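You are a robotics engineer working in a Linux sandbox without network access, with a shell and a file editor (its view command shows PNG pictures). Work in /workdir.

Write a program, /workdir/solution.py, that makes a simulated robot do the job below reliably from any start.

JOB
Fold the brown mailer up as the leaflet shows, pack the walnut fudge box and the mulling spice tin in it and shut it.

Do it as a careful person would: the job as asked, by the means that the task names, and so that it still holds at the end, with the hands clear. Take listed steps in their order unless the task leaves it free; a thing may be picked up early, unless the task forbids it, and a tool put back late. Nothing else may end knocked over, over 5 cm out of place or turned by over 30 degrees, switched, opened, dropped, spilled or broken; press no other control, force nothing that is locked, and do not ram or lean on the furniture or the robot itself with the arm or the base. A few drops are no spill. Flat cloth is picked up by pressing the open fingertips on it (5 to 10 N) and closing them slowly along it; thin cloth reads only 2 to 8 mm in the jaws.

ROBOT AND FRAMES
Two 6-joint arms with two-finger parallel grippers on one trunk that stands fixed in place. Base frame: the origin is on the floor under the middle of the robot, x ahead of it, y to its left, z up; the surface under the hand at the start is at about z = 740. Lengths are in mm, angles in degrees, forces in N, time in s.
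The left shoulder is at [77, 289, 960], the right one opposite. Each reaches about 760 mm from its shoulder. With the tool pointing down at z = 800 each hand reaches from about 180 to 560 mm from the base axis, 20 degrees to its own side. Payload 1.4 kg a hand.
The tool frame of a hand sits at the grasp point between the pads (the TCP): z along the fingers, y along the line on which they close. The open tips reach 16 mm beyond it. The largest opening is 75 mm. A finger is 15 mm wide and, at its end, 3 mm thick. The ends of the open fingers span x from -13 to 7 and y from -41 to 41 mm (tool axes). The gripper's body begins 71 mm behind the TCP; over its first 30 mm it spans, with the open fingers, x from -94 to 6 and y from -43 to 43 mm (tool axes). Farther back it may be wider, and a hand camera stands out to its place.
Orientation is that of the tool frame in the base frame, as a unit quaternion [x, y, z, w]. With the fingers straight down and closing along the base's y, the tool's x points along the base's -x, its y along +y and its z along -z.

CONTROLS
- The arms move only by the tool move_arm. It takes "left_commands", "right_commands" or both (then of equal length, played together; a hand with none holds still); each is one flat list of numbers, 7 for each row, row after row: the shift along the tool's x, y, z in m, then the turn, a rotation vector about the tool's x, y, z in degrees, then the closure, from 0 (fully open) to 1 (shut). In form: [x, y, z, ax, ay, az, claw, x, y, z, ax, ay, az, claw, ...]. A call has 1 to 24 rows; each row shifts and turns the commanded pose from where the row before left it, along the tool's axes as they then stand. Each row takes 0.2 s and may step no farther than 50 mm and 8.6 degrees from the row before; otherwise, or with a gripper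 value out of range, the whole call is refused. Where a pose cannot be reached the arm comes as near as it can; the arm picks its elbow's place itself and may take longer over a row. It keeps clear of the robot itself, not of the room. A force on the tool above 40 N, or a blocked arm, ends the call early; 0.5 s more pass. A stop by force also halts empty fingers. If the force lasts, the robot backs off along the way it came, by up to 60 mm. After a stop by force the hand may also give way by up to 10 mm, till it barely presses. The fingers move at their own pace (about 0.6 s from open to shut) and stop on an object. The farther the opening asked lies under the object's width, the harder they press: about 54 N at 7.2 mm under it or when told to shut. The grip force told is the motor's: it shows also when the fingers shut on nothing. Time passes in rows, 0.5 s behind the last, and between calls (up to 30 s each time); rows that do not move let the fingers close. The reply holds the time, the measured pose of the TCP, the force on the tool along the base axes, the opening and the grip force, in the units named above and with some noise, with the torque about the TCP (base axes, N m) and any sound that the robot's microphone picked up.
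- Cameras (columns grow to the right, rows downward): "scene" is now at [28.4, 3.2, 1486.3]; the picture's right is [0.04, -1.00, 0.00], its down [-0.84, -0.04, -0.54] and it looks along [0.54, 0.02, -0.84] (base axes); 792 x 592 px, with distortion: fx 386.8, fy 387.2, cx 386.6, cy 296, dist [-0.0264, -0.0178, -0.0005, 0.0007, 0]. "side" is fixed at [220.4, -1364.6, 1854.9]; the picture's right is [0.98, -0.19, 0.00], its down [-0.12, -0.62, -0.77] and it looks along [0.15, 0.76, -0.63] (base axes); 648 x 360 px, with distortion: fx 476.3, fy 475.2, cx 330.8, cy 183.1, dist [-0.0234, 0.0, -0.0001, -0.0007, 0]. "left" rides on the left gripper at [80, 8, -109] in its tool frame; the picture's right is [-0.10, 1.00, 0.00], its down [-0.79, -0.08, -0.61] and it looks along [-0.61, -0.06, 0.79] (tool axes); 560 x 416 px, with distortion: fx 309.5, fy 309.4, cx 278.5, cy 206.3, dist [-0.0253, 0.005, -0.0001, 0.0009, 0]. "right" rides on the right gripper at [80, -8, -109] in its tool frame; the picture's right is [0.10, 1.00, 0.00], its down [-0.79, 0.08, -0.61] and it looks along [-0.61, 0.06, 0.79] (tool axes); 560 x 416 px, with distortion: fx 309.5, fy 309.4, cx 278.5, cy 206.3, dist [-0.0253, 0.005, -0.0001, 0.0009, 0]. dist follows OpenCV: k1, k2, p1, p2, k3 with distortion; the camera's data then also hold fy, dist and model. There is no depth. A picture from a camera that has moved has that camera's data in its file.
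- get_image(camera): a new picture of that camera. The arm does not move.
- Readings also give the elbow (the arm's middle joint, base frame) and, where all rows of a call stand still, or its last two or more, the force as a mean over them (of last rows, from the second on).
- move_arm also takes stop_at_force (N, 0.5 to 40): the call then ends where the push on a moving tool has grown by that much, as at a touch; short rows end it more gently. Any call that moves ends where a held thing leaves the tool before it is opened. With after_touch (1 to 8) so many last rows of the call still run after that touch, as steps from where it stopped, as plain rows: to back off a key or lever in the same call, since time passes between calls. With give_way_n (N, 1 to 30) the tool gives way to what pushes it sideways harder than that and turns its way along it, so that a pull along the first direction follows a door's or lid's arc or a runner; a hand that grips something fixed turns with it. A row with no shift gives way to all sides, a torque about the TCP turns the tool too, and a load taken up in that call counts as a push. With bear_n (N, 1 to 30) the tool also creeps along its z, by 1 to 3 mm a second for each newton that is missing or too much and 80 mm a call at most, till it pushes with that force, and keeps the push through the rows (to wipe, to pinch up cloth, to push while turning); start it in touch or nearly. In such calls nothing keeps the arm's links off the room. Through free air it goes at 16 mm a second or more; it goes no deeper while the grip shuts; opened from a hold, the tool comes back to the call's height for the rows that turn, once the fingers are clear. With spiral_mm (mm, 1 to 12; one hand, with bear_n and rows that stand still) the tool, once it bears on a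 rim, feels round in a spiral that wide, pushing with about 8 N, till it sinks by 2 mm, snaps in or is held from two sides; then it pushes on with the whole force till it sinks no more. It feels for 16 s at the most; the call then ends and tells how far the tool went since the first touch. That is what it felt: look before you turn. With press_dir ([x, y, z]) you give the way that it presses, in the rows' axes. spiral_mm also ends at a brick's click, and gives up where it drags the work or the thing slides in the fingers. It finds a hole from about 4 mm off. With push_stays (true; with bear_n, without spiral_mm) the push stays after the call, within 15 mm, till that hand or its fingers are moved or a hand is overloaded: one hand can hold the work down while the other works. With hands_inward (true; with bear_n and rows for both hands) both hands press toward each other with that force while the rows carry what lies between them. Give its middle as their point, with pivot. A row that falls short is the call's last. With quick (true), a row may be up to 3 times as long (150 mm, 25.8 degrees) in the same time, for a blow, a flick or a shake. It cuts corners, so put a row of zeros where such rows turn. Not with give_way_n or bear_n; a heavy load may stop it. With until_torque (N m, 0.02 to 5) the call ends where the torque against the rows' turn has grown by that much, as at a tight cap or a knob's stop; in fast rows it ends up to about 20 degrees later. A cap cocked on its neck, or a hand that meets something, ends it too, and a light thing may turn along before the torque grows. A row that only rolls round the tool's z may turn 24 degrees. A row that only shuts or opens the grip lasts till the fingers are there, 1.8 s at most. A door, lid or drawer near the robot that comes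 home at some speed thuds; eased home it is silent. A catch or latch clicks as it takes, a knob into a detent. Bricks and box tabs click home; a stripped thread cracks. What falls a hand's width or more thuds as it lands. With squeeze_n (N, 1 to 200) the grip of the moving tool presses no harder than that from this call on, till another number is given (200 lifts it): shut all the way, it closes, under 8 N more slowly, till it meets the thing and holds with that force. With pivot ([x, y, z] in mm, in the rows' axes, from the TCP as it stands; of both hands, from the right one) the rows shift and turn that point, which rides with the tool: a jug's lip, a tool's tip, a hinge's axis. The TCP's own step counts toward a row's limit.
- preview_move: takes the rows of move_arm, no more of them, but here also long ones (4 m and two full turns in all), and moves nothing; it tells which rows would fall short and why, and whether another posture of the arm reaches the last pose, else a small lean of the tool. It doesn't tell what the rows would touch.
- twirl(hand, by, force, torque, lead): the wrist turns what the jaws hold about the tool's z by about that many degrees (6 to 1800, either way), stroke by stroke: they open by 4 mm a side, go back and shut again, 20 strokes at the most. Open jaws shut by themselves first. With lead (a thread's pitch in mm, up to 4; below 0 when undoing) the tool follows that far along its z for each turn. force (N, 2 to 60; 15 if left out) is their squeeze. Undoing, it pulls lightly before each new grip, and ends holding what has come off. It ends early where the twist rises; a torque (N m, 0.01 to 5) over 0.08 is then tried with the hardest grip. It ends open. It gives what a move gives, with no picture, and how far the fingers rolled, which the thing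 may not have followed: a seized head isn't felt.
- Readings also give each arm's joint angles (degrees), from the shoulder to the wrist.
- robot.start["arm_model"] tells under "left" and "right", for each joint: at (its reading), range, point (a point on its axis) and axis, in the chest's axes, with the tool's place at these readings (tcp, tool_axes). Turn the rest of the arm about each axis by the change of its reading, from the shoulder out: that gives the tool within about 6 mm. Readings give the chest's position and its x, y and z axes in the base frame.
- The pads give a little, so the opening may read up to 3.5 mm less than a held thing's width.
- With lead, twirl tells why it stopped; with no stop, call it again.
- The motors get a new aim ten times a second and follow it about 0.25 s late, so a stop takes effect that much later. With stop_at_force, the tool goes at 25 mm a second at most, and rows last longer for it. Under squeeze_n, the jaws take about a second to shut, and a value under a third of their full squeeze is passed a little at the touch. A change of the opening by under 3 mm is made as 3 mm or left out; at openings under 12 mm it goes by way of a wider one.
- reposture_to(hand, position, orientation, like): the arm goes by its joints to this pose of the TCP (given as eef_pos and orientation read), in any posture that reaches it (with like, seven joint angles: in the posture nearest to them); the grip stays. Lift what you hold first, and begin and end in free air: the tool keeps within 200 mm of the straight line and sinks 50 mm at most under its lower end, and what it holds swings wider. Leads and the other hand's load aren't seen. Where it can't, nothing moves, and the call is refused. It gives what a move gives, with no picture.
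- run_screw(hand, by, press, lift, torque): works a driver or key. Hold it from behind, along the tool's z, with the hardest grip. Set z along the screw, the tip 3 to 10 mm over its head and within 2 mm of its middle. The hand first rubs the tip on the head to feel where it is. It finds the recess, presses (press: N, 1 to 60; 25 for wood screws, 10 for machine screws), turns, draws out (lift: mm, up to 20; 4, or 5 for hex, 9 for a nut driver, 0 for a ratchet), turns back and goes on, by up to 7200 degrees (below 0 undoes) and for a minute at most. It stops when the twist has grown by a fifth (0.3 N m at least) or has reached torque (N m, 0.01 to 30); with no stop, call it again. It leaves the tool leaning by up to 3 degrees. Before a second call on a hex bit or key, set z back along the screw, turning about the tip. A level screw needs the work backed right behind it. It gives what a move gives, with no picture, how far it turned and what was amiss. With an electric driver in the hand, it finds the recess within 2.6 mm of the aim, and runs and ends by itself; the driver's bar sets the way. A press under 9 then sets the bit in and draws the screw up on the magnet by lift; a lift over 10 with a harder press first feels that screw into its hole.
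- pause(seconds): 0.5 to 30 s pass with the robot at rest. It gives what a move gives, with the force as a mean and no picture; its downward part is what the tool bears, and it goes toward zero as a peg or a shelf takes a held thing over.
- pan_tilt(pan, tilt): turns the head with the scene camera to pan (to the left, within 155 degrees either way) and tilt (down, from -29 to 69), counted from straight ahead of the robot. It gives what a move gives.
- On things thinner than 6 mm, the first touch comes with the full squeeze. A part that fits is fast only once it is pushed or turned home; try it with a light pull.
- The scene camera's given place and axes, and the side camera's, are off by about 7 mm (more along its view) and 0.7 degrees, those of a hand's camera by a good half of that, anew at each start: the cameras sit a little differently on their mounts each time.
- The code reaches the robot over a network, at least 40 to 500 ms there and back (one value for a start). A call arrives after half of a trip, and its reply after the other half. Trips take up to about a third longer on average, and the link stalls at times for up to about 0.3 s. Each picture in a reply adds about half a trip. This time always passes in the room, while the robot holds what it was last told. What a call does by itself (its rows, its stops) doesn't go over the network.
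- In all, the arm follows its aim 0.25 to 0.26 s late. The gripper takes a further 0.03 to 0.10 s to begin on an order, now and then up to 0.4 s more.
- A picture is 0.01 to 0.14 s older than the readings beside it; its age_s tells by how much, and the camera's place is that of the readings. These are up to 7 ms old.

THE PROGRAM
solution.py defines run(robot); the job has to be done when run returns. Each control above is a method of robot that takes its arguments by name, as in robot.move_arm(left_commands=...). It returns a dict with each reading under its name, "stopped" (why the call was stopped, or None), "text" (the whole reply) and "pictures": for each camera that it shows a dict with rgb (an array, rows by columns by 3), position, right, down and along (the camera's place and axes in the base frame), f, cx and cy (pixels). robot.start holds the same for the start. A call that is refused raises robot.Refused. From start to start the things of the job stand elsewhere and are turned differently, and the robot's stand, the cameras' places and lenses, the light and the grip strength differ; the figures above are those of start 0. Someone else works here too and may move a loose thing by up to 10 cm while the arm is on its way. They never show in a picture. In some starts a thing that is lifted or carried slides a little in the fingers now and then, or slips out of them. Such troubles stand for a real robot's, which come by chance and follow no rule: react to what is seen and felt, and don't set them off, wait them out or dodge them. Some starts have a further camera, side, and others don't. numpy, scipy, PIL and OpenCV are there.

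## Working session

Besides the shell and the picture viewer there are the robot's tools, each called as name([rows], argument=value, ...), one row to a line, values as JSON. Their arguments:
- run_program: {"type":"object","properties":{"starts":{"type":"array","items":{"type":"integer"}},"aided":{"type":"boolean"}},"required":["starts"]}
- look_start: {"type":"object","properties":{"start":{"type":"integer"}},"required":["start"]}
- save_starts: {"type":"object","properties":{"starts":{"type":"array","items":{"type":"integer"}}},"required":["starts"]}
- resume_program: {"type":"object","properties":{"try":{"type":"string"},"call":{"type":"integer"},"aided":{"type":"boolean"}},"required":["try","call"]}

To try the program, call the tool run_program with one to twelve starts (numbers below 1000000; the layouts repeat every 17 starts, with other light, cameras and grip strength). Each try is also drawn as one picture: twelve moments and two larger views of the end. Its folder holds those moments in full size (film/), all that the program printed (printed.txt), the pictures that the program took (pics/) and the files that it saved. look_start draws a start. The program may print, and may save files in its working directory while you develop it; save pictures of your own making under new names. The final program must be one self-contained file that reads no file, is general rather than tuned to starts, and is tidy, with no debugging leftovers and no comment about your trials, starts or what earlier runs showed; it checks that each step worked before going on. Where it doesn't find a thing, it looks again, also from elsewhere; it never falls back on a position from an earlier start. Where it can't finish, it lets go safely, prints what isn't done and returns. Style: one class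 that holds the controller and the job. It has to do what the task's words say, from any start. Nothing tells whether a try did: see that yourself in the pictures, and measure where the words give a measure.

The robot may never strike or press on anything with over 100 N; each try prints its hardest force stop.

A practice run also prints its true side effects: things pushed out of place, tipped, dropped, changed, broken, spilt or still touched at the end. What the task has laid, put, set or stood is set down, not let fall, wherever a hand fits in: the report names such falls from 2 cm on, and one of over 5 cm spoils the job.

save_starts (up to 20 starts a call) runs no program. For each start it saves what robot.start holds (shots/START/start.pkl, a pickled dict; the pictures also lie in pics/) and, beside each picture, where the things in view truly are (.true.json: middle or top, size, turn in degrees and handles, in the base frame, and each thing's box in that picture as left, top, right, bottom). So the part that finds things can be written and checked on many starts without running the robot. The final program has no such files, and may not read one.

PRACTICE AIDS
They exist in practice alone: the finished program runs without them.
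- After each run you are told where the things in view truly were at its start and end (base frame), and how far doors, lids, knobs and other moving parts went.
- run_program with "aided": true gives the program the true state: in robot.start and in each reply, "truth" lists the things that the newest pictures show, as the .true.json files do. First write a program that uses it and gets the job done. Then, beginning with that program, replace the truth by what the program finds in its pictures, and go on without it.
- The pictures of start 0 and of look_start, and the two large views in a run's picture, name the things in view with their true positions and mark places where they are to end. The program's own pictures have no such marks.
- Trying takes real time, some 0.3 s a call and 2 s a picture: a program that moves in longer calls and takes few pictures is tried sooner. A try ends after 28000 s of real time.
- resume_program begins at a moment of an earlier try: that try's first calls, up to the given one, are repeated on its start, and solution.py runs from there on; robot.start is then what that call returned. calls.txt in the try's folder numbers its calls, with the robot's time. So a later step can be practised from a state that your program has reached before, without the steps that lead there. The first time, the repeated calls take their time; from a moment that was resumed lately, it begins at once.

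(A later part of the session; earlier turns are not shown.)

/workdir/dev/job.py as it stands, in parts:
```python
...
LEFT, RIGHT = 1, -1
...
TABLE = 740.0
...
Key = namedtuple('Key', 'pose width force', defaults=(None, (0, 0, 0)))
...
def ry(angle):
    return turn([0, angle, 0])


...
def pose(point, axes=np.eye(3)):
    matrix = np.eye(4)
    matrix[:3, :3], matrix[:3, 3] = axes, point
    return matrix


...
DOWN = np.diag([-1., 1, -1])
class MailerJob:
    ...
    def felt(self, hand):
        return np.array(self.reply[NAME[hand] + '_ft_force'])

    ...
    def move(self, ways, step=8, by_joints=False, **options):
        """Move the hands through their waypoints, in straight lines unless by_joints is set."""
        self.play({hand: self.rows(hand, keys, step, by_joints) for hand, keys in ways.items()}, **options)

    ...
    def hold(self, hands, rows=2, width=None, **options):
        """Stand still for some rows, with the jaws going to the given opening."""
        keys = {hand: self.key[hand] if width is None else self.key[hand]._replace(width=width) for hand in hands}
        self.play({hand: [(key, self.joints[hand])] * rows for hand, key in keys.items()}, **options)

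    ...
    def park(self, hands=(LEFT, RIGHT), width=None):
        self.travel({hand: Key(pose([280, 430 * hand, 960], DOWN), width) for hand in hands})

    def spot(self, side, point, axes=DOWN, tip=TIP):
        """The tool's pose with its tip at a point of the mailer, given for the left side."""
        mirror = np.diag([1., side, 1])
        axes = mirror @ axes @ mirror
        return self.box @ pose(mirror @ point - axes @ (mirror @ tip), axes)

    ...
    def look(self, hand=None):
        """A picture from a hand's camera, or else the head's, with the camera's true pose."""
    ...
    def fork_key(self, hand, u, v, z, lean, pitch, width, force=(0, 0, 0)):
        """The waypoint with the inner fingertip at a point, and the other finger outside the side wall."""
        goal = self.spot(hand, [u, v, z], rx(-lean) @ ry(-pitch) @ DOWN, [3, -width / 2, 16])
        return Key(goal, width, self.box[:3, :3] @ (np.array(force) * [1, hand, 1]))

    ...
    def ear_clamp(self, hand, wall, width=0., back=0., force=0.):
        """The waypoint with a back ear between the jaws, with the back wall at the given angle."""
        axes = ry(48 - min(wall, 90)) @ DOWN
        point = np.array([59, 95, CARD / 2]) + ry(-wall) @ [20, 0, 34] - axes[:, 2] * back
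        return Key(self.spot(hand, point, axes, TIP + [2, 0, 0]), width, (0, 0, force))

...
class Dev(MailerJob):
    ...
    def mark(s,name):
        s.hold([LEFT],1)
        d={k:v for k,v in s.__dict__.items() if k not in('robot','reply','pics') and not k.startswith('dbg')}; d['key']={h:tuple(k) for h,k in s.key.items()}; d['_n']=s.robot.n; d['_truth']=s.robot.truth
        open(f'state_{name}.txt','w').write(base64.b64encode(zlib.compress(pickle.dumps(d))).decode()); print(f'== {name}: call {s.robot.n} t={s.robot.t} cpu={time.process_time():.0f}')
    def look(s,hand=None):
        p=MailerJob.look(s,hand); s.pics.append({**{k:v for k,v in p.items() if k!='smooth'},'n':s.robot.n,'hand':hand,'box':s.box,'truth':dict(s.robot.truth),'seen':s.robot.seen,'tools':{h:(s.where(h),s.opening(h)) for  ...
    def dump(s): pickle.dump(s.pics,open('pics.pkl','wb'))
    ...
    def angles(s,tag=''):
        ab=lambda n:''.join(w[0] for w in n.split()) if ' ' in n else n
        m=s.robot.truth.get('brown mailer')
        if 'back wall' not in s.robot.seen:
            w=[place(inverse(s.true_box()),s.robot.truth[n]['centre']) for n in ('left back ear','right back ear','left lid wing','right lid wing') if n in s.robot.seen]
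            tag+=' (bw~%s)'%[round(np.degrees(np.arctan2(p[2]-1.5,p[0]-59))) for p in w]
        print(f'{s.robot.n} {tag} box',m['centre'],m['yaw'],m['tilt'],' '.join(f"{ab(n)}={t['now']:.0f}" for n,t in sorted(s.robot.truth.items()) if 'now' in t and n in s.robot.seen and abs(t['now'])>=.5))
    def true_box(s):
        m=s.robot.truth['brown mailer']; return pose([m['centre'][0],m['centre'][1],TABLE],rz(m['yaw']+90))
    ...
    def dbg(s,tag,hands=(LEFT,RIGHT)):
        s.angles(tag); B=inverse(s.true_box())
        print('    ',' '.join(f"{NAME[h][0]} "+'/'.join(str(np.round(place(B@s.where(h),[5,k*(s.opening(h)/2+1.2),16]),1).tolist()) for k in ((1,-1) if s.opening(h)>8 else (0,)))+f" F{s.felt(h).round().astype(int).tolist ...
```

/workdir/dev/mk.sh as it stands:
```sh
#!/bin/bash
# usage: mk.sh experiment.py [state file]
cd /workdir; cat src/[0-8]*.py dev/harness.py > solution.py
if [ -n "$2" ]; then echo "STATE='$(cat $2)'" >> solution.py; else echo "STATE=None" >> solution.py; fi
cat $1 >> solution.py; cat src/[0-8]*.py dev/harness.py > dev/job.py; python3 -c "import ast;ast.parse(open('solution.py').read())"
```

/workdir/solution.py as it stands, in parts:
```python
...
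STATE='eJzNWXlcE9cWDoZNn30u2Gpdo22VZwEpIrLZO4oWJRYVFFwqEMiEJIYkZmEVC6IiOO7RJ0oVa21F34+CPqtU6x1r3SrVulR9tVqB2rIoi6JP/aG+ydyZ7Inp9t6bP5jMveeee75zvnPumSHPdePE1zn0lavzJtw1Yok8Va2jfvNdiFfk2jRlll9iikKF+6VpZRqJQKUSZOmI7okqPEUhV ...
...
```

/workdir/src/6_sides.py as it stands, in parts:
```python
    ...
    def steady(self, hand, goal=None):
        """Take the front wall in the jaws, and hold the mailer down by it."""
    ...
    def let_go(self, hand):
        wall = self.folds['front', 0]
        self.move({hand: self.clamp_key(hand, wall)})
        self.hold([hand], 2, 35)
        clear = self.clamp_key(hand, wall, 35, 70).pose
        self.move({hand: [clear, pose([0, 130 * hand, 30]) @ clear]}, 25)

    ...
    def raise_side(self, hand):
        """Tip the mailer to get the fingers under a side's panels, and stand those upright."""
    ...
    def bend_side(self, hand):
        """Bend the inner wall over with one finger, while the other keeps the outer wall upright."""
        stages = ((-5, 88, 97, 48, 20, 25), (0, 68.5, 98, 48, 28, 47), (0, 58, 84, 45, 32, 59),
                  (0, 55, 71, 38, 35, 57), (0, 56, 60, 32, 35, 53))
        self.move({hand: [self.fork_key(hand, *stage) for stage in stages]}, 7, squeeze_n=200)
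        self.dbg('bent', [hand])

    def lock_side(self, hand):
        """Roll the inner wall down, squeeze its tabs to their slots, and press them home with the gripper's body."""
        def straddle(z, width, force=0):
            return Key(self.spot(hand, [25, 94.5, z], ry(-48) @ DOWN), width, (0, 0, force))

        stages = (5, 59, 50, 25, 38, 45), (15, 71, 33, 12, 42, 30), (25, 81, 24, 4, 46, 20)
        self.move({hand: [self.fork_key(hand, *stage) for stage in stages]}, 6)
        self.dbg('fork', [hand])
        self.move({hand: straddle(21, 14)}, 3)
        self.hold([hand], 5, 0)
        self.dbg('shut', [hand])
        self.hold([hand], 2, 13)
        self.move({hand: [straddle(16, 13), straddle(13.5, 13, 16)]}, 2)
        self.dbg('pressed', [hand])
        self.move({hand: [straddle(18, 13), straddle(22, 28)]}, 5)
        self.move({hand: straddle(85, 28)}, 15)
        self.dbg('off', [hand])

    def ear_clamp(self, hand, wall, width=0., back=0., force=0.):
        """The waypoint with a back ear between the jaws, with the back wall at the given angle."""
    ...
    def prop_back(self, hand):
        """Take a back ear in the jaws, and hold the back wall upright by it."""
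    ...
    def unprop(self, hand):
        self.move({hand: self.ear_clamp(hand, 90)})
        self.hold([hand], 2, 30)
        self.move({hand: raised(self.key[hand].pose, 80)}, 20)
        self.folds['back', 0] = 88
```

```bash
cd /workdir && cat src/2_see.py src/3_cal.py src/4_things.py dev/e9.py
```

```text
    # ---------------------------------------------------------------- pictures

    @staticmethod
    def given_pose(picture):
        axes = np.column_stack([picture['right'], picture['down'], picture['along']])
        return pose(picture['position'], nearest_rotation(axes))

    def look(self, hand=None):
        """A picture from a hand's camera, or else the head's, with the camera's true pose."""
        name = NAME.get(hand, 'scene')
        picture = dict(self.robot.get_image(camera=name)['pictures'][name])
        if hand:
            picture['pose'] = self.where(hand) @ self.mount[hand] @ twist(self.error[hand][11:17])
        else:
            picture['pose'] = self.scene_fix @ self.given_pose(picture)
        picture['smooth'] = gaussian_filter(picture['rgb'].astype(np.float32), (.7, .7, 0))
        return picture

    @staticmethod
    def project(picture, points, camera=None):
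        local = place(inverse(picture['pose'] if camera is None else camera), points)
        x, y = np.moveaxis(local[..., :2] / np.maximum(local[..., 2:], 1e-3), -1, 0)
        k1, k2, p1, p2 = picture.get('dist', [0] * 4)[:4]
        r2 = np.minimum(x * x + y * y, 2.5)
        gain = 1 + k1 * r2 + k2 * r2 * r2
        column = (x * gain + 2 * p1 * x * y + p2 * (r2 + 2 * x * x)) * picture['f'] + picture['cx']
        row = (y * gain + p1 * (r2 + 2 * y * y) + 2 * p2 * x * y) * picture.get('fy', picture['f']) + picture['cy']
        return np.stack([column, row], -1)

    @staticmethod
    def blank_outline():
        half = np.array(OUTLINE, float)
        return np.vstack([half, (half * [1, -1])[-2:0:-1]])

    def outline_points(self):
        """Points along the flat blank's free edges, with their outward normals."""
        corners, points, normals = self.blank_outline(), [], []
        for a, b in zip(corners, np.roll(corners, -1, 0)):
            length = np.linalg.norm(b - a)
            for share in np.linspace(3, length - 3, max(2, int(length / 4))) / length if length >= 9 else []:
                u, v = a + share * (b - a)
                if not (55 < abs(u) < 63 and 95 < abs(v) < 152):
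                    points.append([u, v, CARD])
                    normals.append([(a - b)[1] / length, (b - a)[0] / length, 0])
        return np.array(points), np.array(normals)

    def card_edges(self, picture, camera, points, normals, reach):
        """Where brown gives way to the table near each point: pixels, their normals, and which count."""
        pixels = self.project(picture, points, camera)
        along = self.project(picture, points + np.cross(normals, [0, 0, 1]), camera) - pixels
        across = along[:, ::-1] * [1, -1] / (np.linalg.norm(along, axis=1)[:, None] + 1e-9)
        across *= np.sign((across * (self.project(picture, points + normals, camera) - pixels)).sum(1))[:, None]
        steps = np.arange(-reach - 4, reach + 4.1, .5)
        probes = pixels[:, None] + across[:, None] * steps[:, None]
        red, green, blue = (map_coordinates(picture['smooth'][..., k], [probes[..., 1], probes[..., 0]], order=1,
                                            mode='nearest') for k in range(3))
        light = (red + green + blue) / 3
        fall = (np.roll(red - blue, 2, 1) - np.roll(red - blue, -2, 1)) / (np.roll(light, 4, 1) + 25)
        fall[:, :8] = fall[:, -8:] = 0
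        index, best = np.arange(len(points)), np.clip(fall.argmax(1), 8, len(steps) - 9)
        before, peak, after = (fall[index, best + k] for k in (-1, 0, 1))
        offset = steps[best] + np.clip(.25 * (before - after) / np.minimum(before - 2 * peak + after, -1e-6), -.5, .5)
        size = picture['rgb'].shape[1::-1]
        good = (place(inverse(camera), points)[:, 2] > 20) & ((pixels > 4) & (pixels < np.array(size) - 5)).all(1)
        good &= (peak > .07) & (light[index, best + 8] > .35 * light[index, best - 6]) & (light[index, best - 6] > 25)
        return pixels + across * offset[:, None], across, good

    def sight_blank(self, picture, reaches=(36, 28, 20, 12, 6, 3, 3)):
        """The camera's pose in the flat blank's frame, the weight of that fit, and its count of edge points."""
        points, normals = self.outline_points()
        camera = inverse(self.box) @ picture['pose']
        for reach in reaches:
            edges, across, good = self.card_edges(picture, camera, points, normals, reach)

            def misses(x):
                pixels = self.project(picture, points[good], camera @ twist(x))
                return np.r_[((pixels - edges[good]) * across[good]).sum(1), x * np.repeat([.02, .07], 3)]

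            fit = least_squares(misses, np.zeros(6), loss='cauchy', f_scale=max(.5, reach / 6))
            camera = camera @ twist(fit.x)
        slopes = np.column_stack([(misses(step) - misses(0 * step)) / 1e-3 for step in np.eye(6) * 1e-3])
        spread = np.linalg.inv(slopes.T @ slopes) * 1.5 ** 2 + np.diag(np.repeat([.3, .09], 3) ** 2)
        matched = np.abs(fit.fun[:-6]) < 1
        return camera, np.linalg.cholesky(np.linalg.inv(spread)).T, matched.sum() * (matched.sum() > .6 * good.sum())

    # ---------------------------------------------------------------- calibration

    def viewpoints(self, hand, count):
        """Well spread poses from which the hand's camera sees the blank, in a short order."""
        random, found = np.random.default_rng(1), []
        while len(found) < 6 * count:
            axes = turn([*random.normal(0, 23, 2), 0]) @ rz(random.uniform(-150, 90) * hand) @ DOWN
            sight = axes @ self.mount[hand][:3, 2]
            target = place(self.box, [random.uniform(-20, 130), random.uniform(-40, 100) * hand, 0])
            camera = target - sight * random.uniform(200, 300)
            goal = pose(camera - axes @ self.mount[hand][:3, 3], axes)
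            if sight[2] > -.65 or goal[2, 3] < TABLE + 85:
                continue
            q, room = self.motors_for(hand, goal)
            ahead = np.r_[self.chain(hand, q)[1][3:, 0], camera[0], goal[0, 3]]
            if room > 9 and 225 < ahead.min() and ahead.max() < self.box[0, 3] + 260:
                found.append((q, goal))
        chosen = [min(found, key=lambda view: view[1][2, 2])]
        while len(chosen) < count:
            chosen.append(max(found, key=lambda view: min(np.linalg.norm(view[0] - q) for q, _ in chosen)))
        order = [chosen.pop(0)]
        while chosen:
            order.append(chosen.pop(int(np.argmin([np.abs(q - order[-1][0]).max() for q, _ in chosen]))))
        return [goal for _, goal in order]

    def see_fingertips(self, hand, pictures):
        """The pixels of the open fingers' ends, which stand dark against all that was seen."""
        light = gaussian_filter(np.max([picture['rgb'].mean(2) for picture in pictures], 0), .5)
        camera, found = self.mount[hand] @ twist(self.error[hand][11:17]), []
        for side in (1, -1):
            point = np.array([5.5, side * (OPEN / 2 + 1.3), 15.5])
            column, row = self.project(pictures[0], point, camera).astype(int) - [20, 25]
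            window = cv2.resize(light[row:row + 45, column:column + 40], None, fx=4, fy=4)
            rows, columns = np.nonzero(window < (np.percentile(window, 2) + np.percentile(window, 70)) / 2)
            if len(rows) and rows.min() > 8:
                top = rows < rows.min() + 5
                found.append((point, (np.array([columns[top].mean(), rows.min()]) - 1.5) / 4 + [column, row]))
        return found

    def fit_arm(self, hand, sights, tips=(), touches=()):
        """Fit the arm's errors to its sights of the blank and its fingertips, and to its touches."""
        sags = [self.sag(hand, sight['q']) for sight in sights]

        def misses(x):
            error = TYPICAL + x * SPREAD
            base, mount, out = self.base(hand, error), self.mount[hand] @ twist(error[11:17]), [x]
            for sight, sag in zip(sights, sags):
                seen = sight['box'] @ pose(sight['camera'][:3, 3] * (1 + error[17]), sight['camera'][:3, :3])
                camera = base @ self.chain(hand, sight['q'] + error[:6] + sag)[0] @ mount
                out.append(sight['weight'] @ twist_of(inverse(seen) @ camera))
            for point, pixel in tips:
                out.append((self.project(sights[0]['picture'], point, mount) - pixel) / .6)
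            for q, height in touches:
                out.append([(place(base @ self.chain(hand, q + error[:6])[0], TIP)[2] - height) / .3])
            return np.concatenate(out)

        fit = least_squares(misses, (self.error[hand] - TYPICAL) / SPREAD, loss='soft_l1', f_scale=2.5, max_nfev=8)
        self.error[hand] = TYPICAL + fit.x * SPREAD
        self.key[hand] = self.key[hand]._replace(pose=self.true_pose(hand, self.joints[hand]))
        return np.sqrt(np.mean(fit.fun ** 2))

    def calibrate(self, hand):
        """Learn where the hand and its camera truly are, with the flat blank as the gauge."""
        sights, touches, lags = [], [], []
        for goal in self.viewpoints(hand, 12):
            self.travel({hand: [Key(goal, OPEN)] * 2})
            picture = self.look(hand)
            lags.append((self.command[hand], self.reading(hand)))
            camera, weight, count = self.sight_blank(picture)
            if count > 50:
                sights.append(dict(q=self.motors(hand), box=self.box, camera=camera, weight=weight, picture=picture))
                self.fit_arm(hand, sights)
        if len(sights) < 6:
            raise Stuck(f'the {NAME[hand]} camera does not see the blank')
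        slip = least_squares(lambda x: np.ravel([twist_of(inverse(read) @ twist(x) @ aim) * np.repeat([1, 3], 3)
                                                 for aim, read in lags]), np.zeros(6)).x
        self.command[hand] = twist(slip) @ self.command[hand]
        tips = self.see_fingertips(hand, [sight['picture'] for sight in sights])
        self.fit_arm(hand, sights, tips)
        points = (0, 130), (20, 20), (-80, 50), (90, 70), (0, 195), (-25, 60), (170, 100), (-90, 115)
        goals = [pose(place(self.box, [u, v * hand, CARD + TIP[2]]), rz(-20 * hand) @ DOWN) for u, v in points]
        for goal in [goal for goal in goals if goal[0, 3] > 230 and self.reaches(hand, [raised(goal, 30), goal], 4)][:3]:
            self.travel({hand: [Key(raised(goal, 30), 0), raised(goal, 8)]})
            self.move({hand: [goal, Key(raised(goal, -1), force=(0, 0, 10))]}, 3)
            q = self.motors(hand)
            if self.felt(hand)[2] > 5:
                touches.append((q + self.sag(hand, q, self.felt(hand)), TABLE + CARD))
            self.move({hand: [goal, raised(goal, 30)]}, 15)
        miss = self.fit_arm(hand, sights, tips, touches)
        self.park([hand])
        self.dbg_cal = (sights, tips, touches, slip, miss)
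        return miss < 2.5

    # ---------------------------------------------------------------- the things to pack

    def grip_for(self, hand, places):
        """The tool's pose in a thing's frame that leaves the arm most room at all the thing's places."""
        grips = []
        for flip in 0, 180:
            for lean in 0, -12, -24, 12:
                axes = rz(flip) @ ry(lean) @ DOWN
                grip = pose([0, 0, 5 + abs(lean) / 8] - axes @ (TIP + [-2, 0, 0]), axes)
                room = min(self.motors_for(hand, raised(at @ grip, lift))[1] for at in places for lift in (0, 85))
                grips.append((min(room, 15) - abs(lean) / 10, grip))
        return max(grips, key=lambda entry: entry[0])

    def carry(self, goals):
        """Take each hand's thing and set it down at its goal."""
        grips = {}
        for hand, goal in list(goals.items()):
            choices = [(*self.grip_for(hand, [self.things[hand], at]), at) for at in (goal, goal @ pose([0, 0, 0], rz(180)))]
            _, grips[hand], goals[hand] = max(choices, key=lambda choice: choice[0])
        self.travel({hand: [Key(raised(self.things[hand] @ grips[hand], 70), OPEN)] * 2 for hand in goals})
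        self.move({hand: [raised(self.things[hand] @ grips[hand], 25)] * 2 for hand in goals}, 15)
        self.settle(goals)
        self.move({hand: self.things[hand] @ grips[hand] for hand in goals}, 8)
        self.hold(goals, 4, 35, squeeze_n=8)
        self.move({hand: raised(self.key[hand].pose, 30) for hand in goals}, 10)
        self.travel({hand: raised(goal @ grips[hand], 30) for hand, goal in goals.items()})
        self.move({hand: [raised(goal @ grips[hand], 6), goal @ grips[hand]] for hand, goal in goals.items()}, 6)
        self.hold(goals, 3, OPEN)
        self.move({hand: raised(self.key[hand].pose, 70) for hand in goals}, 25)
        self.things.update(goals)

    def drag(self, goal):
        """Slide the blank to the goal under one hand's open fingertips."""
        hand = LEFT if self.box[1, 3] + goal[1, 3] > 0 else RIGHT
        start, axes = self.box, ry(-12) @ DOWN
        touch = inverse(start) @ self.spot(hand, [-10, 35, CARD], axes, TIP + [2, 0, 0])
        self.travel({hand: [Key(raised(start @ touch, 50), OPEN), raised(start @ touch, 8)]})
        self.move({hand: [start @ touch, Key(start @ touch, force=(0, 0, 9))]}, 4)
        drift = goal[:3, 3] - start[:3, 3]
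        rub = -4 * drift / max(np.linalg.norm(drift), 20) + [0, 0, 9]
        self.move({hand: [Key(start @ touch, force=rub), Key(goal @ touch, force=rub), Key(goal @ touch, force=(0, 0, 9))]}, 10)
        self.move({hand: [goal @ touch, raised(goal @ touch, 70)]}, 25)
        self.box = goal

def run(robot):
    j=Dev(robot); j.park(); p=j.look(); j.box=j.true_box()
    cam,w,n=j.sight_blank(p); j.scene_fix=j.box@cam@inverse(p['pose']); print('scene',n,(j.box@cam-p['pose'])[:3,3])
    for h in NAME:
        j.calibrate(h); s,t,to,slip,miss=j.dbg_cal
        print(len(s),len(t),len(to),'slip',np.round(slip,2).tolist(),'miss',miss); print(np.round(j.error[h],2).tolist())
        print('tips',[j.project(s[0]['picture'],a,j.mount[h]@twist(j.error[h][11:17]))-b for a,b in t],'touch',[round(place(j.base(h,j.error[h])@j.chain(h,q+j.error[h][:6])[0],TIP)[2]-z,2) for q,z in to])
    j.look(); j.angles(); j.mark('cal'); j.dump()
```

```bash
cd /workdir
python3 - <<'E'
import re
p='src/6_sides.py'; s=open(p).read()
old=s[s.index("        self.move({hand: straddle(21, 14)}, 3)"):s.index("        self.move({hand: straddle(85, 28)}, 15)")]
new='''        self.move({hand: straddle(21, 14)}, 3)
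        self.hold([hand], 5, 0)
        self.dbg('shut', [hand])
        self.hold([hand], 2, 0, squeeze_n=8)
        self.dbg('light', [hand])
        self.move({hand: [straddle(17, 0, 8), straddle(14.5, 0, 16)]}, 2)
        self.dbg('pressed', [hand])
        self.move({hand: [straddle(13.5, 0, 22)]}, 2)
        self.dbg('pressed', [hand])
        self.move({hand: [straddle(16, 16), straddle(22, 28)]}, 3, squeeze_n=200)
'''
s=s.replace(old,new); open(p,'w').write(s)
E
cat > dev/e24.py <<'E'
def run(robot):
    j=Dev(robot,STATE); h=RIGHT; j.folds['back',0]=60
    j.steady(-h); j.raise_side(h); j.bend_side(h); j.let_go(-h); j.dbg('let go',[h]); j.prop_back(-h); j.mark('propped'); j.lock_side(h); j.unprop(-h); j.park([-h]); j.angles('free'); j.box=j.true_box(); j.mark('side1')
    if j.robot.truth['right outer wall']['now']<85: return
    h=LEFT; j.steady(-h,pose([400,0,TABLE])); j.raise_side(h); j.bend_side(h); j.mark('bent2'); j.lock_side(h); j.let_go(-h); j.park(); j.look(); j.angles('free'); j.box=j.true_box(); j.mark('side2'); j.dump()
E
dev/mk.sh dev/e24.py runs/042_start9/state_ears.txt && python3 dev/fake.py 9 2>&1 | tail -3
```

```text
     r [21.6,-79.3,81.3]/[21.6,-109.7,81.3] F[0,0,0] w28 g5
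208 free box [399.0, 0.0, 741.0] -90.0 0 bw=59 fw=84 lbe=86 lfe=88 llw=-6 lwt=1 rbe=89 rfe=84 riw=0 rlw=-11 rwt=1
== side1: call 209 t=64.7 cpu=1
```

resume_program(try="042_start9", call=174, aided=true)

```text
start 9: the program crashed; ended at 455 s after 28 calls; force stops 1, the hardest at 42 N; side effects: gift box left back ear is still touched; gift box right side is still touched; gift box right inner is still touched; gift box right roll is still touched; picture: runs/047_start9/film.png
truly, at the start (base frame, mm): brown mailer middle [405.0, -68.0, 741.0], turned -94.0 degrees; walnut fudge box middle [436.0, 265.0, 750.0], turned -119.0 degrees; brown mailer inside top [409.0, -68.0, 743.0], turned -94.0 degrees; mulling spice tin middle [462.0, -382.0, 749.0], turned -77.0 degrees; brown mailer right outer wall middle [396.0, -198.0, 741.0], turned to -0.0 degrees (shut 90.0, open 0.0); brown mailer right front ear middle [307.0, -183.0, 741.0], turned to -0.0 degrees (shut 90.0, open 0.0); brown mailer right wall top middle [393.0, -233.0, 741.0], turned to 0.0 degrees (shut 90.0, open 0.0); brown mailer right inner wall middle [391.0, -267.0, 741.0], turned to 0.0 degrees (shut 90.0, open 0.0); brown mailer front wall middle [315.0, -62.0, 741.0], turned to 0.0 degrees (shut 90.0, open 0.0); brown mailer right back ear middle [485.0, -195.0, 741.0], turned to 0.0 degrees (shut 90.0, open 0.0); brown mailer back wall middle [495.0, -74.0, 741.0], turned to -0.0 degrees (shut 90.0, open 0.0); brown mailer right lid wing middle [577.0, -191.0, 741.0], turned to 0.0 degrees (shut 90.0, open 0.0); brown mailer left front ear middle [324.0, 59.0, 741.0], turned to -0.0 degrees (shut 90.0, open 0.0); brown mailer left outer wall middle [414.0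, 61.0, 741.0], turned to -0.0 degrees (shut 90.0, open 0.0); brown mailer lid middle [584.0, -81.0, 741.0], turned to -0.0 degrees (shut 90.0, open 0.0); brown mailer left back ear middle [502.0, 47.0, 741.0], turned to 0.0 degrees (shut 90.0, open 0.0)
truly, at the end (base frame, mm): brown mailer middle [403.0, 3.0, 743.0], turned -90.0 degrees; walnut fudge box middle [363.0, 387.0, 750.0], turned -180.0 degrees; brown mailer inside top [407.0, 3.0, 744.0], turned -90.0 degrees; mulling spice tin middle [361.0, -391.0, 749.0], turned 0.0 degrees; brown mailer left back ear middle [435.0, 97.0, 773.0], turned to 91.7 degrees (shut 90.0, open 0.0); brown mailer right back ear middle [434.0, -92.0, 773.0], turned to 89.8 degrees (shut 90.0, open 0.0); brown mailer right outer wall middle [402.0, -95.0, 774.0], turned to 90.3 degrees (shut 90.0, open 0.0); brown mailer right inner wall middle [402.0, -89.0, 778.0], turned to 116.5 degrees (shut 90.0, open 0.0); brown mailer right wall top middle [401.0, -92.0, 807.0], turned to 63.2 degrees (shut 90.0, open 0.0); brown mailer left outer wall middle [404.0, 133.0, 743.0], turned to 0.5 degrees (shut 90.0, open 0.0); brown mailer right front ear middle [366.0, -92.0, 775.0], turned to 89.8 degrees (shut 90.0, open 0.0); brown mailer left front ear middle [367.0, 99.0, 775.0], turned to 87.8 degrees (shut 90.0, open 0.0); brown mailer left wall top middle [404.0, 168.0, 744.0], turned to 1.0 degrees (shut 90.0, open 0.0); brown mailer left lid wing middle [461.0, 113.0, 865.0], turned to -6.0 degrees (shut 90.0, open 0.0); brown mailer back wall middle [461.0, 3.0, 776.0], turned to 91.2 degrees (shut 90.0, open 0.0); brown mailer right lid wing middle [462.0, -107.0, 865.0], turned to -11.0 degrees (shut 90.0, open 0.0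)
truly, parts that move: brown mailer right outer wall turns from 90 (shut) to 0 (open) degrees: -0 at the start, -0 to 90.5 on the way, 90.3 at the end; brown mailer right front ear turns from 90 (shut) to 0 (open) degrees: -0 at the start, -0 to 90.1 on the way, 89.8 at the end; brown mailer right wall top turns from 90 (shut) to 0 (open) degrees: 0 at the start, 0 to 63.2 on the way, 63.2 at the end; brown mailer right inner wall turns from 90 (shut) to 0 (open) degrees: 0 at the start, 0 to 122.9 on the way, 116.5 at the end; brown mailer front wall turns from 90 (shut) to 0 (open) degrees: 0 at the start, 0 to 88.1 on the way, 84.6 at the end; brown mailer right back ear turns from 90 (shut) to 0 (open) degrees: 0 at the start, 0 to 96.3 on the way, 89.8 at the end; brown mailer back wall turns from 90 (shut) to 0 (open) degrees: -0 at the start, -0 to 91.6 on the way, 91.2 at the end; brown mailer right lid wing turns from 90 (shut) to 0 (open) degrees: 0 at the start, -11 to 0 on the way, -11 at the end
, 2.0, 741.0] -90.0 0 bw=92 lbe=91 lfe=88 llw=-6 low=1 lwt=1 rbe=90 rfe=89 riw=53 rlw=-11 row=89 rwt=46
     l [27.1,93.7,17.3] F[-9,2,27] w2 g31
== propped: call 196 t=445.2 cpu=1
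197 fork box [398.0, 3.0, 741.0] -90.0 0 bw=91 lbe=91 lfe=88 llw=-6 low=0 lwt=1 rbe=90 rfe=90 riw=114 rlw=-11 row=90 rwt=52
     r [25.3,-79.9,21.7]/[25.6,-102.8,19.7] F[-2,0,3] w21 g1
199 shut box [398.0, 2.0, 741.0] -90.0 0 bw=91 lbe=91 lfe=88 llw=-6 low=0 lwt=1 rbe=90 rfe=90 riw=123 rlw=-11 row=90 rwt=56
     r [27.1,-90.0,18.0]/[27.1,-100.8,18.0] F[2,6,0] w8 g59
200 light box [398.0, 2.0, 741.0] -90.0 0 bw=91 lbe=91 lfe=88 llw=-6 low=0 lwt=1 rbe=90 rfe=90 riw=121 rlw=-11 row=90 rwt=58
     r [27.1,-89.5,18.0]/[27.2,-100.9,18.0] F[2,4,1] w9 g10
201 pressed box [398.0, 2.0, 741.0] -90.0 0 bw=91 lbe=91 lfe=88 llw=-6 low=0 lwt=1 rbe=90 rfe=90 riw=119 rlw=-11 row=90 rwt=60
     r [24.6,-90.2,11.6]/[24.7,-101.4,11.6] F[-3,3,28] w9 g10
  [202] stops so far: 1, the hardest at 42 N | stopped in row 1 (right hand): the force on the tool passed its limit at 42 N (the readings are from after the stop); the commanded pose is now the measured one
Traceback (most recent call last):
  File "solution.py", line 871, in run
    j.steady(-h); j.raise_side(h); j.bend_side(h); j.let_go(-h); j.dbg('let go',[h]); j.prop_back(-h); j.mark('propped'); j.lock_side(h); j.unprop(-h); j.park([-h]); j.angles('free'); j.box=j.true_box(); j.mark('side1')
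                                                                                                                          ~~~~~~~~~~~^^^
  File "solution.py", line 789, in lock_side
    self.move({hand: [straddle(13.5, 0, 22)]}, 2)
    ~~~~~~~~~^^^^^^^^^^^^^^^^^^^^^^^^^^^^^^^^^^^^
  File "solution.py", line 341, in move
    self.play({hand: self.rows(hand, keys, step, by_joints) for hand, keys in ways.items()}, **options)
    ~~~~~~~~~^^^^^^^^^^^^^^^^^^^^^^^^^^^^^^^^^^^^^^^^^^^^^^^^^^^^^^^^^^^^^^^^^^^^^^^^^^^^^^^^^^^^^^^^^^
  File "solution.py", line 309, in play
    raise Stuck(f"a move was cut short ({self.reply['stopped'] or 'out of reach'})")
<run_path>.Stuck: a move was cut short (stopped in row 1 (right hand): the force on the tool passed its limit at 42 N (the readings are from after the stop); the commanded pose is now the measured one)
```

View /workdir/runs/047_start9/film.png

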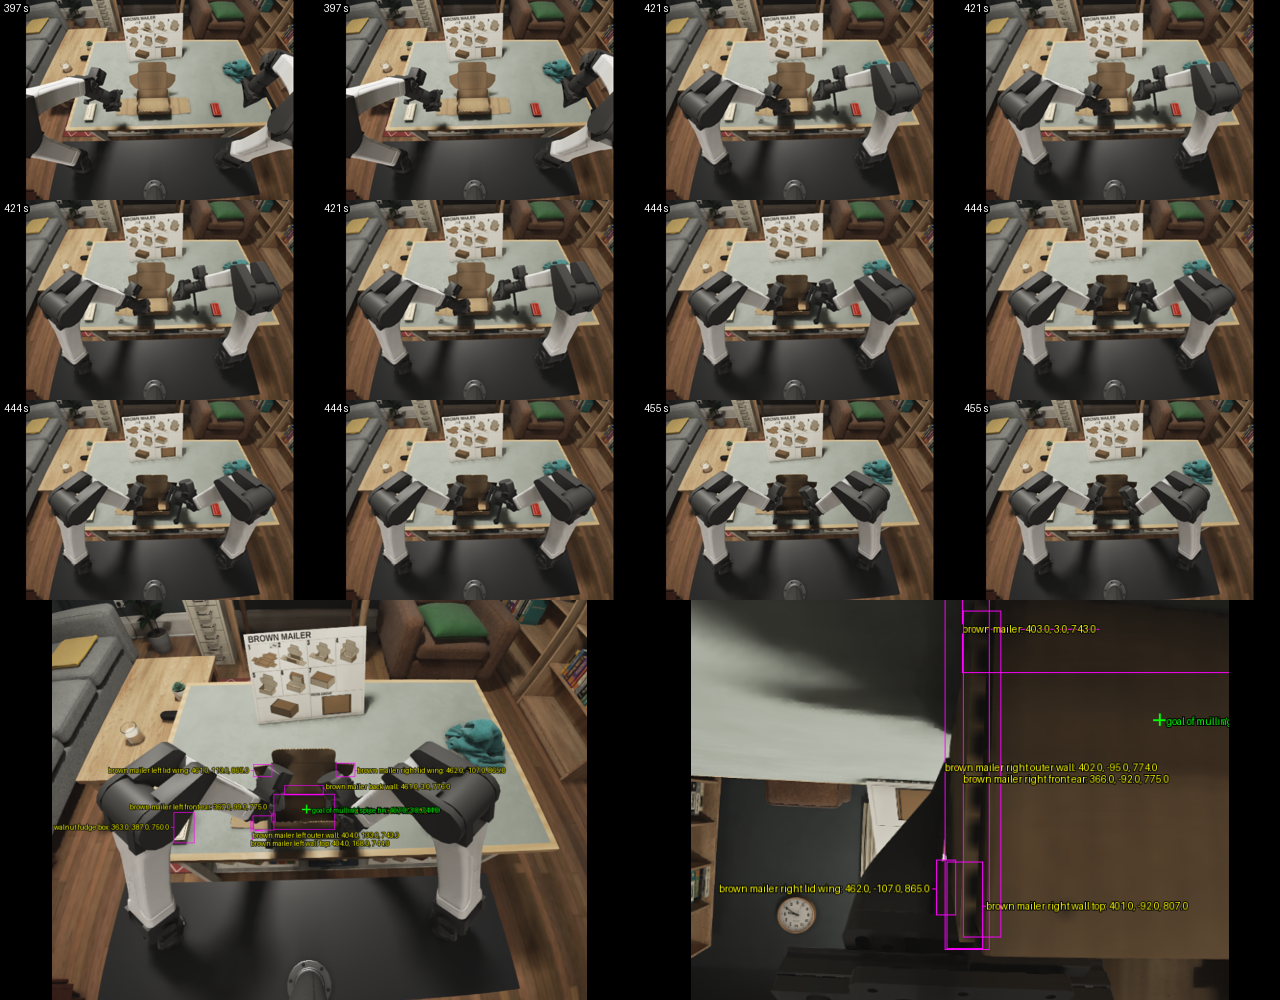

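```bash
cd /workdir && ls runs/047_start9 runs/047_start9/film; cat runs/047_start9/printed.txt | head -24 | cut -c1-200; cat dev/fake.py | head -120
```

```text
runs/047_start9:
calls.txt
film
film.png
printed.txt
solution.py
state_propped.txt

runs/047_start9/film:
00_397s.png
01_397s.png
02_421s.png
03_421s.png
04_421s.png
05_421s.png
06_444s.png
07_444s.png
08_444s.png
09_444s.png
10_455s.png
11_455s.png
183 tilt box [397.0, 2.0, 753.0] -90.0 6 bw=60 fw=83 lbe=86 lfe=88 low=3 lwt=1 rbe=89 rfe=84 riw=0 rwt=1
     l [-58.1,50.7,33.6] F[1,0,0] w2 g30 r [-12.4,-241.5,10.0] F[-1,0,1] w0 g0
185 under box [397.0, 5.0, 742.0] -89.0 0 bw=60 fw=88 lbe=86 lfe=88 low=1 lwt=1 rbe=89 rfe=84 riw=4 row=7 rwt=4
     l [-58.3,47.3,20.4] F[0,3,16] w2 g31 r [-14.8,-217.5,5.0] F[2,-1,-2] w0 g0
186 side box [397.0, 5.0, 742.0] -89.0 0 bw=60 fw=88 lbe=86 lfe=88 low=1 lwt=1 rbe=89 rfe=89 riw=4 rlw=-11 row=81 rwt=5
     r [-14.8,-110.7,84.3] F[-1,-2,2] w0 g0
187 bent box [397.0, 5.0, 741.0] -89.0 0 bw=60 fw=88 lbe=86 lfe=88 low=1 lwt=1 rbe=96 rfe=90 riw=52 rlw=-11 row=90 rwt=41
     r [5.9,-55.2,68.3]/[6.3,-101.1,37.0] F[-1,-1,4] w53 g0
190 let go box [397.0, 4.0, 741.0] -89.0 0 bw=61 fw=86 lfe=88 lwt=1 rbe=96 rfe=90 riw=52 rlw=-11 row=90 rwt=43
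     r [6.0,-54.7,67.8]/[6.4,-100.7,36.7] F[0,-1,4] w53 g1
194 clamped box [398.0, 2.0, 741.0] -90.0 0 bw=62 fw=85 lbe=90 lfe=88 llw=-6 low=1 lwt=1 rbe=96 rfe=90 riw=53 row=90 rwt=45
     l [37.8,94.3,34.8] F[-1,0,0] w2 g31
195 propped box [398.0, 2.0, 741.0] -90.0 0 bw=92 lbe=91 lfe=88 llw=-6 low=1 lwt=1 rbe=90 rfe=89 riw=53 rlw=-11 row=89 rwt=46
     l [27.1,93.7,17.3] F[-9,2,27] w2 g31
== propped: call 196 t=445.2 cpu=1
197 fork box [398.0, 3.0, 741.0] -90.0 0 bw=91 lbe=91 lfe=88 llw=-6 low=0 lwt=1 rbe=90 rfe=90 riw=114 rlw=-11 row=90 rwt=52
     r [25.3,-79.9,21.7]/[25.6,-102.8,19.7] F[-2,0,3] w21 g1
199 shut box [398.0, 2.0, 741.0] -90.0 0 bw=91 lbe=91 lfe=88 llw=-6 low=0 lwt=1 rbe=90 rfe=90 riw=123 rlw=-11 row=90 rwt=56
     r [27.1,-90.0,18.0]/[27.1,-100.8,18.0] F[2,6,0] w8 g59
200 light box [398.0, 2.0, 741.0] -90.0 0 bw=91 lbe=91 lfe=88 llw=-6 low=0 lwt=1 rbe=90 rfe=90 riw=121 rlw=-11 row=90 rwt=58
     r [27.1,-89.5,18.0]/[27.2,-100.9,18.0] F[2,4,1] w9 g10
201 pressed box [398.0, 2.0, 741.0] -90.0 0 bw=91 lbe=91 lfe=88 llw=-6 low=0 lwt=1 rbe=90 rfe=90 riw=119 rlw=-11 row=90 rwt=60
     r [24.6,-90.2,11.6]/[24.7,-101.4,11.6] F[-3,3,28] w9 g10
  [202] stops so far: 1, the hardest at 42 N | stopped in row 1 (right hand): the force on the tool passed its limit at 42 N (the readings are from after the stop); the commanded pose is now the measu
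import sys; sys.path.insert(0,'/workdir/dev')
from job import *
from scipy.spatial import ConvexHull
def boxpts(x,y,z): return np.array([[a,b,c] for a in x for b in y for c in z],float)
def hand_parts(w):
    parts=[]
    for s in(1,-1):
        sec=[(16,-3,6,2.5),(0,-15,6,5),(-20,-35,6,10),(-35,-50,6,18),(-52,-94,6,28),(-66,-94,6,28)]
        for a,b in zip(sec,sec[1:]):
            parts.append(('f%+d'%s,np.vstack([boxpts([x0,x1],[s*w/2,s*min(w/2+t,max(52,w/2+18))],[z]) for z,x0,x1,t in(a,b)])))
    parts.append(('rail',boxpts([-94,6],[-52,52],[-66,-100])))
    t=np.linspace(0,6.28,10); parts.append(('motor',np.array([[-44+31*np.cos(a),31*np.sin(a),z] for a in t for z in(-100,-190)])))
    parts.append(('wrist',boxpts([-80,-8],[-40,40],[-190,-275])))
    parts.append(('cam',boxpts([69,91],[-19,19],[-98,-122]))); parts.append(('stalk',np.vstack([boxpts([70,80],[-6,6],[-112,-120]),boxpts([-15,-5],[-6,6],[-135,-145])])))
    return parts
_c={}
def hand_cloud(w):
    w=round(w)
    if w not in _c:
        P=[];L=[]
        for n,p in hand_parts(w):
            for tri in ConvexHull(p).simplices:
                a,b,c=p[tri]; k=int(max(np.linalg.norm(b-a),np.linalg.norm(c-a),np.linalg.norm(c-b))/(2.5 if n[0]=='f' else 6))+1
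                g=np.array([(i/k,j/k) for i in range(k+1) for j in range(k+1-i)]); q=a+g[:,:1]*(b-a)+g[:,1:]*(c-a); P.append(q); L+=[n]*len(q)
        P=np.vstack(P); _,i=np.unique(np.round(P/1.5),axis=0,return_index=True); _c[w]=(P[i],np.array(L)[i])
    return _c[w]
def polydist(P,c):
    d=np.full(len(P),1e9); ins=np.ones(len(P),bool); sg=np.sign(np.sum(c[:,0]*np.roll(c[:,1],-1)-c[:,1]*np.roll(c[:,0],-1)))
    for a,b in zip(c,np.roll(c,-1,0)):
        e=b-a; t=np.clip((P-a)@e/(e@e),0,1); d=np.minimum(d,np.linalg.norm(P-a-t[:,None]*e,axis=1)); ins&=sg*(e[0]*(P[:,1]-a[1])-e[1]*(P[:,0]-a[0]))>=0
    return np.where(ins,-d,d)
def clear(B,folds,M,w,lim=8):
    P,L=hand_cloud(w); W=place(M,P); out={}
    def rec(n,d):
        i=d.argmin()
        if d[i]<lim: out[n]=(round(float(d[i]),1),f'{L[i]}@{P[i,2]:.0f}' if L[i][0]=='f' else str(L[i]))
    rec('table',W[:,2]-TABLE); rec('deck',np.maximum(W[:,0]-152,W[:,2]-895)-10)
    for k,Fr in panel_frames(folds).items():
        Q=place(inverse(B@Fr),W); d=polydist(Q[:,:2],panel_corners(*k)); h=np.abs(Q[:,2]-1.5)-1.5
        rec(k[0]+' LR'[k[1]].strip(),np.where((d<0)&(h<0),np.maximum(d,h),np.hypot(np.maximum(d,0),np.maximum(h,0))))
    return out
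def handgap(A,wa,Bm,wb):
    from scipy.spatial import cKDTree
    return cKDTree(place(A,hand_cloud(wa)[0][::3])).query(place(Bm,hand_cloud(wb)[0][::3]))[0].min()
def draw(B,folds,tools,az=200,el=25,size=(420,330),sc=.8,ctr=(20,0,70)):
    a,e=np.radians([az,el]); d=np.array([np.cos(a)*np.cos(e),np.sin(a)*np.cos(e),np.sin(e)]); r=unit(np.cross([0,0,1],d)); u=np.cross(d,r)
    im=np.full((size[1],size[0],3),235,np.uint8); zb=np.full(im.shape[:2],-1e9); faces=[]
    for k,Fr in panel_frames(folds).items():
        c=panel_corners(*k); faces.append((place(Fr,np.c_[c,np.full(len(c),1.5)]),np.array([215,170,110]),1))
    for (M,w),col in zip(tools,([90,110,200],[90,180,110])):
        for n,p in hand_parts(w):
            for t in ConvexHull(p).simplices: faces.append((place(inverse(B)@M,p[t]),np.array(col),0))
    gy,gx=np.mgrid[:size[1],:size[0]]
    for f,col,ed in faces:
        q=np.c_[(f-ctr)@r*sc+size[0]/2,-(f-ctr)@u*sc+size[1]/2]; n=np.cross(f[1]-f[0],f[-1]-f[0]); n/=np.linalg.norm(n)+1e-9
        m=np.zeros(im.shape[:2],np.uint8); cv2.fillPoly(m,[np.round(q).astype(np.int32)],1)
        if ed: cv2.polylines(m,[np.round(q).astype(np.int32)],True,2)
        c=np.linalg.lstsq(np.c_[q,np.ones(len(q))],f@d,rcond=None)[0]; ok=m>0; z=np.full(m.shape,-1e9); z[ok]=np.clip(c[0]*gx[ok]+c[1]*gy[ok]+c[2],(f@d).min(),(f@d).max()); ok&=z>zb
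        zb[ok]=z[ok]; im[ok]=col*(.55+.45*abs(n@unit([.3,.5,.8]))); im[ok&(m==2)]=40
    return im
def sheet(ims,cols,name='/workdir/tmp/a.png'):
    h=max(i.shape[0] for i in ims); w=max(i.shape[1] for i in ims); rows=(len(ims)+cols-1)//cols; o=np.zeros((rows*h,cols*w,3),np.uint8)
    for k,i in enumerate(ims): o[k//cols*h:k//cols*h+i.shape[0],k%cols*w:k%cols*w+i.shape[1]]=i
    cv2.imwrite(name,o[...,::-1])
class Refused(Exception): pass
class Fake:
    Refused=Refused
    def __init__(s,n=9,state=None):
        s.start=pickle.load(open(f'/workdir/shots/{n}/start.pkl','rb')); s.k=MailerJob(s); s.r=dict(s.start); s.t=0
        import json; s.start['truth']=s.truth=json.load(open(f'/workdir/shots/{n}/pics/000_scene.true.json'))['things']
        m=s.truth[0]; s.B=pose([*m['centre'][:2],TABLE],rz(m['yaw']+90)); s.cmd=dict(s.k.command); s.q=dict(s.k.joints); s.w={h:75 for h in NAME}; s.trace=[]
        if state:
            d=pickle.loads(zlib.decompress(base64.b64decode(state))); s.cmd=dict(d['command']); s.q=dict(d['joints']); s.k.error=d['error']; s.B=d['box']; s.w={h:d['key'][h][1] for h in NAME}
            s.truth=list(d['_truth'].values()); s.start={**s.start,**s.reply(),'pictures':s.start['pictures']}
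    def reply(s):
        r=dict(time_s=round(s.t,1),stopped=None,text='',truth=s.truth,pictures={})
        for h,n in NAME.items():
            q=np.zeros(7); q[JOINTS]=s.q[h]
            r.update({n+'_eef_pos':s.cmd[h][:3,3],n+'_orientation':Rotation.from_matrix(s.cmd[h][:3,:3]).as_quat(),n+'_joint angles':q,n+'_width':s.w[h],n+'_ft_force':[0,0,0.],n+"_grasp_force":5,n+'_moment':[0,0,0]})
        return r
    def move_arm(s,left_commands=None,right_commands=None,**kw):
        C={h:np.reshape(c,(-1,7)) for h,c in((1,left_commands),(-1,right_commands)) if c is not None}; n={len(c) for c in C.values()}; assert len(n)==1; n=n.pop(); assert n<=24
        for i in range(n):
            for h,c in C.items():
                x=c[i]
                if np.linalg.norm(x[:3])>.05 or np.linalg.norm(x[3:6])>8.6: raise Refused(f'row too long {x}')
                s.cmd[h]=s.cmd[h]@twist(np.r_[x[:3]*1000,x[3:6]]); s.q[h],e=s.k.solve(h,s.cmd[h],s.q[h]); s.w[h]=max(75*(1-x[6]),55*(47<75*(1-x[6])<49)); assert e<1
            s.t+=.2
        s.t+=.7; return s.reply()
    def pause(s,seconds): return s.reply()
    def get_image(s,camera):
        p=dict(s.start['pictures'][camera]); h={'left':1,'right':-1}.get(camera)
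        if h:
            C=s.k.true_pose(h,s.q[h])@s.k.mount[h]; p.update(position=C[:3,3],right=C[:3,0],down=C[:3,1],along=C[:3,2])
        C=s.k.given_pose(p); im=np.zeros_like(p['rgb']); im[:]=(150,155,135); o=s.k.blank_outline(); o=np.vstack([a+(b-a)*np.linspace(0,1,8)[:,None] for a,b in zip(o,np.roll(o,-1,0))])
        cv2.fillPoly(im,[(s.k.project(p,place(s.B,np.c_[o,o[:,0]*0+3]),C).clip(-3e3,3e3)*16).astype(np.int32)],(205,165,110),cv2.LINE_AA,4)
        if h:
            for n,pt in hand_parts(s.w[h])[:10]: cv2.fillConvexPoly(im,cv2.convexHull((s.k.project(p,pt,s.k.mount[h])*16).astype(np.int32)),(50,50,50),cv2.LINE_AA,4)
        p['rgb']=im; return dict(pictures={camera:p},text='',stopped=None,truth=s.truth)
if __name__=='__main__':
    import runpy,os; os.chdir('/workdir/tmp'); g=runpy.run_path('/workdir/solution.py'); g['run'](Fake(int(sys.argv[1]),g.get('STATE')))
```

```bash
cd /workdir && cat > dev/e25.py <<'E'
def run(robot):
    j=Dev(robot,STATE); h=RIGHT
    for a,f in ((92,7),(88,4),(85,3)):
        j.move({-h:j.ear_clamp(-h,a,force=f)},2); j.dbg('ease',[-h])
        if j.robot.truth['back wall']['now']<88.5: break
    for stage in (5, 59, 50, 25, 38, 45), (10, 64, 41, 18, 40, 37), (15, 71, 33, 12, 42, 30), (25, 81, 24, 4, 46, 20):
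        j.move({h:j.fork_key(h,*stage)},6); j.dbg('fork',[h])
    def straddle(z, width, force=0): return Key(j.spot(h, [25, 94.5, z], ry(-48) @ DOWN), width, (0, 0, force))
    j.move({h: straddle(21, 14)}, 3); j.hold([h], 5, 0); j.dbg('shut',[h]); j.mark('shut')
    j.hold([h], 2, 0, squeeze_n=5); j.dbg('light',[h])
    for z,f in (19,3),(17,6),(15.5,10),(14.5,14),(14,18):
        j.move({h:straddle(z,0,f)},2); j.dbg('press',[h])
        if j.felt(h)[2]>27: break
    j.look(h); j.look(-h); j.dump()
E
dev/mk.sh dev/e25.py runs/047_start9/state_propped.txt && python3 dev/fake.py 9 2>&1 | tail -2; ls runs | tr '\n' ' '
```

```text
212 press box [398.0, 2.0, 741.0] -90.0 0 bw=92 fw=85 lbe=91 lfe=88 llw=-6 low=1 lwt=1 rbe=90 rfe=89 riw=53 rlw=-11 row=89 rwt=46
     r [-16.9,-120.5,-19.9] F[0,0,0] w0 g5
002_start9 003_start9 004_start9 005_start9 006_start9 007_start9 008_start9 009_start9 010_start9 011_start9 012_start9 013_start0 013_start8 014_start9 015_start9 016_start9 017_start9 018_start9 019_start9 020_start9 021_start9 022_start9 023_start9 024_start9 025_start9 026_start9 027_start9 028_start9 029_start9 030_start9 031_start9 032_start9 033_start9 034_start9 035_start9 036_start9 037_start9 038_start9 039_start9 040_start9 041_start9 042_start9 043_start9 044_start9 045_start9 046_start9 047_start9 
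```

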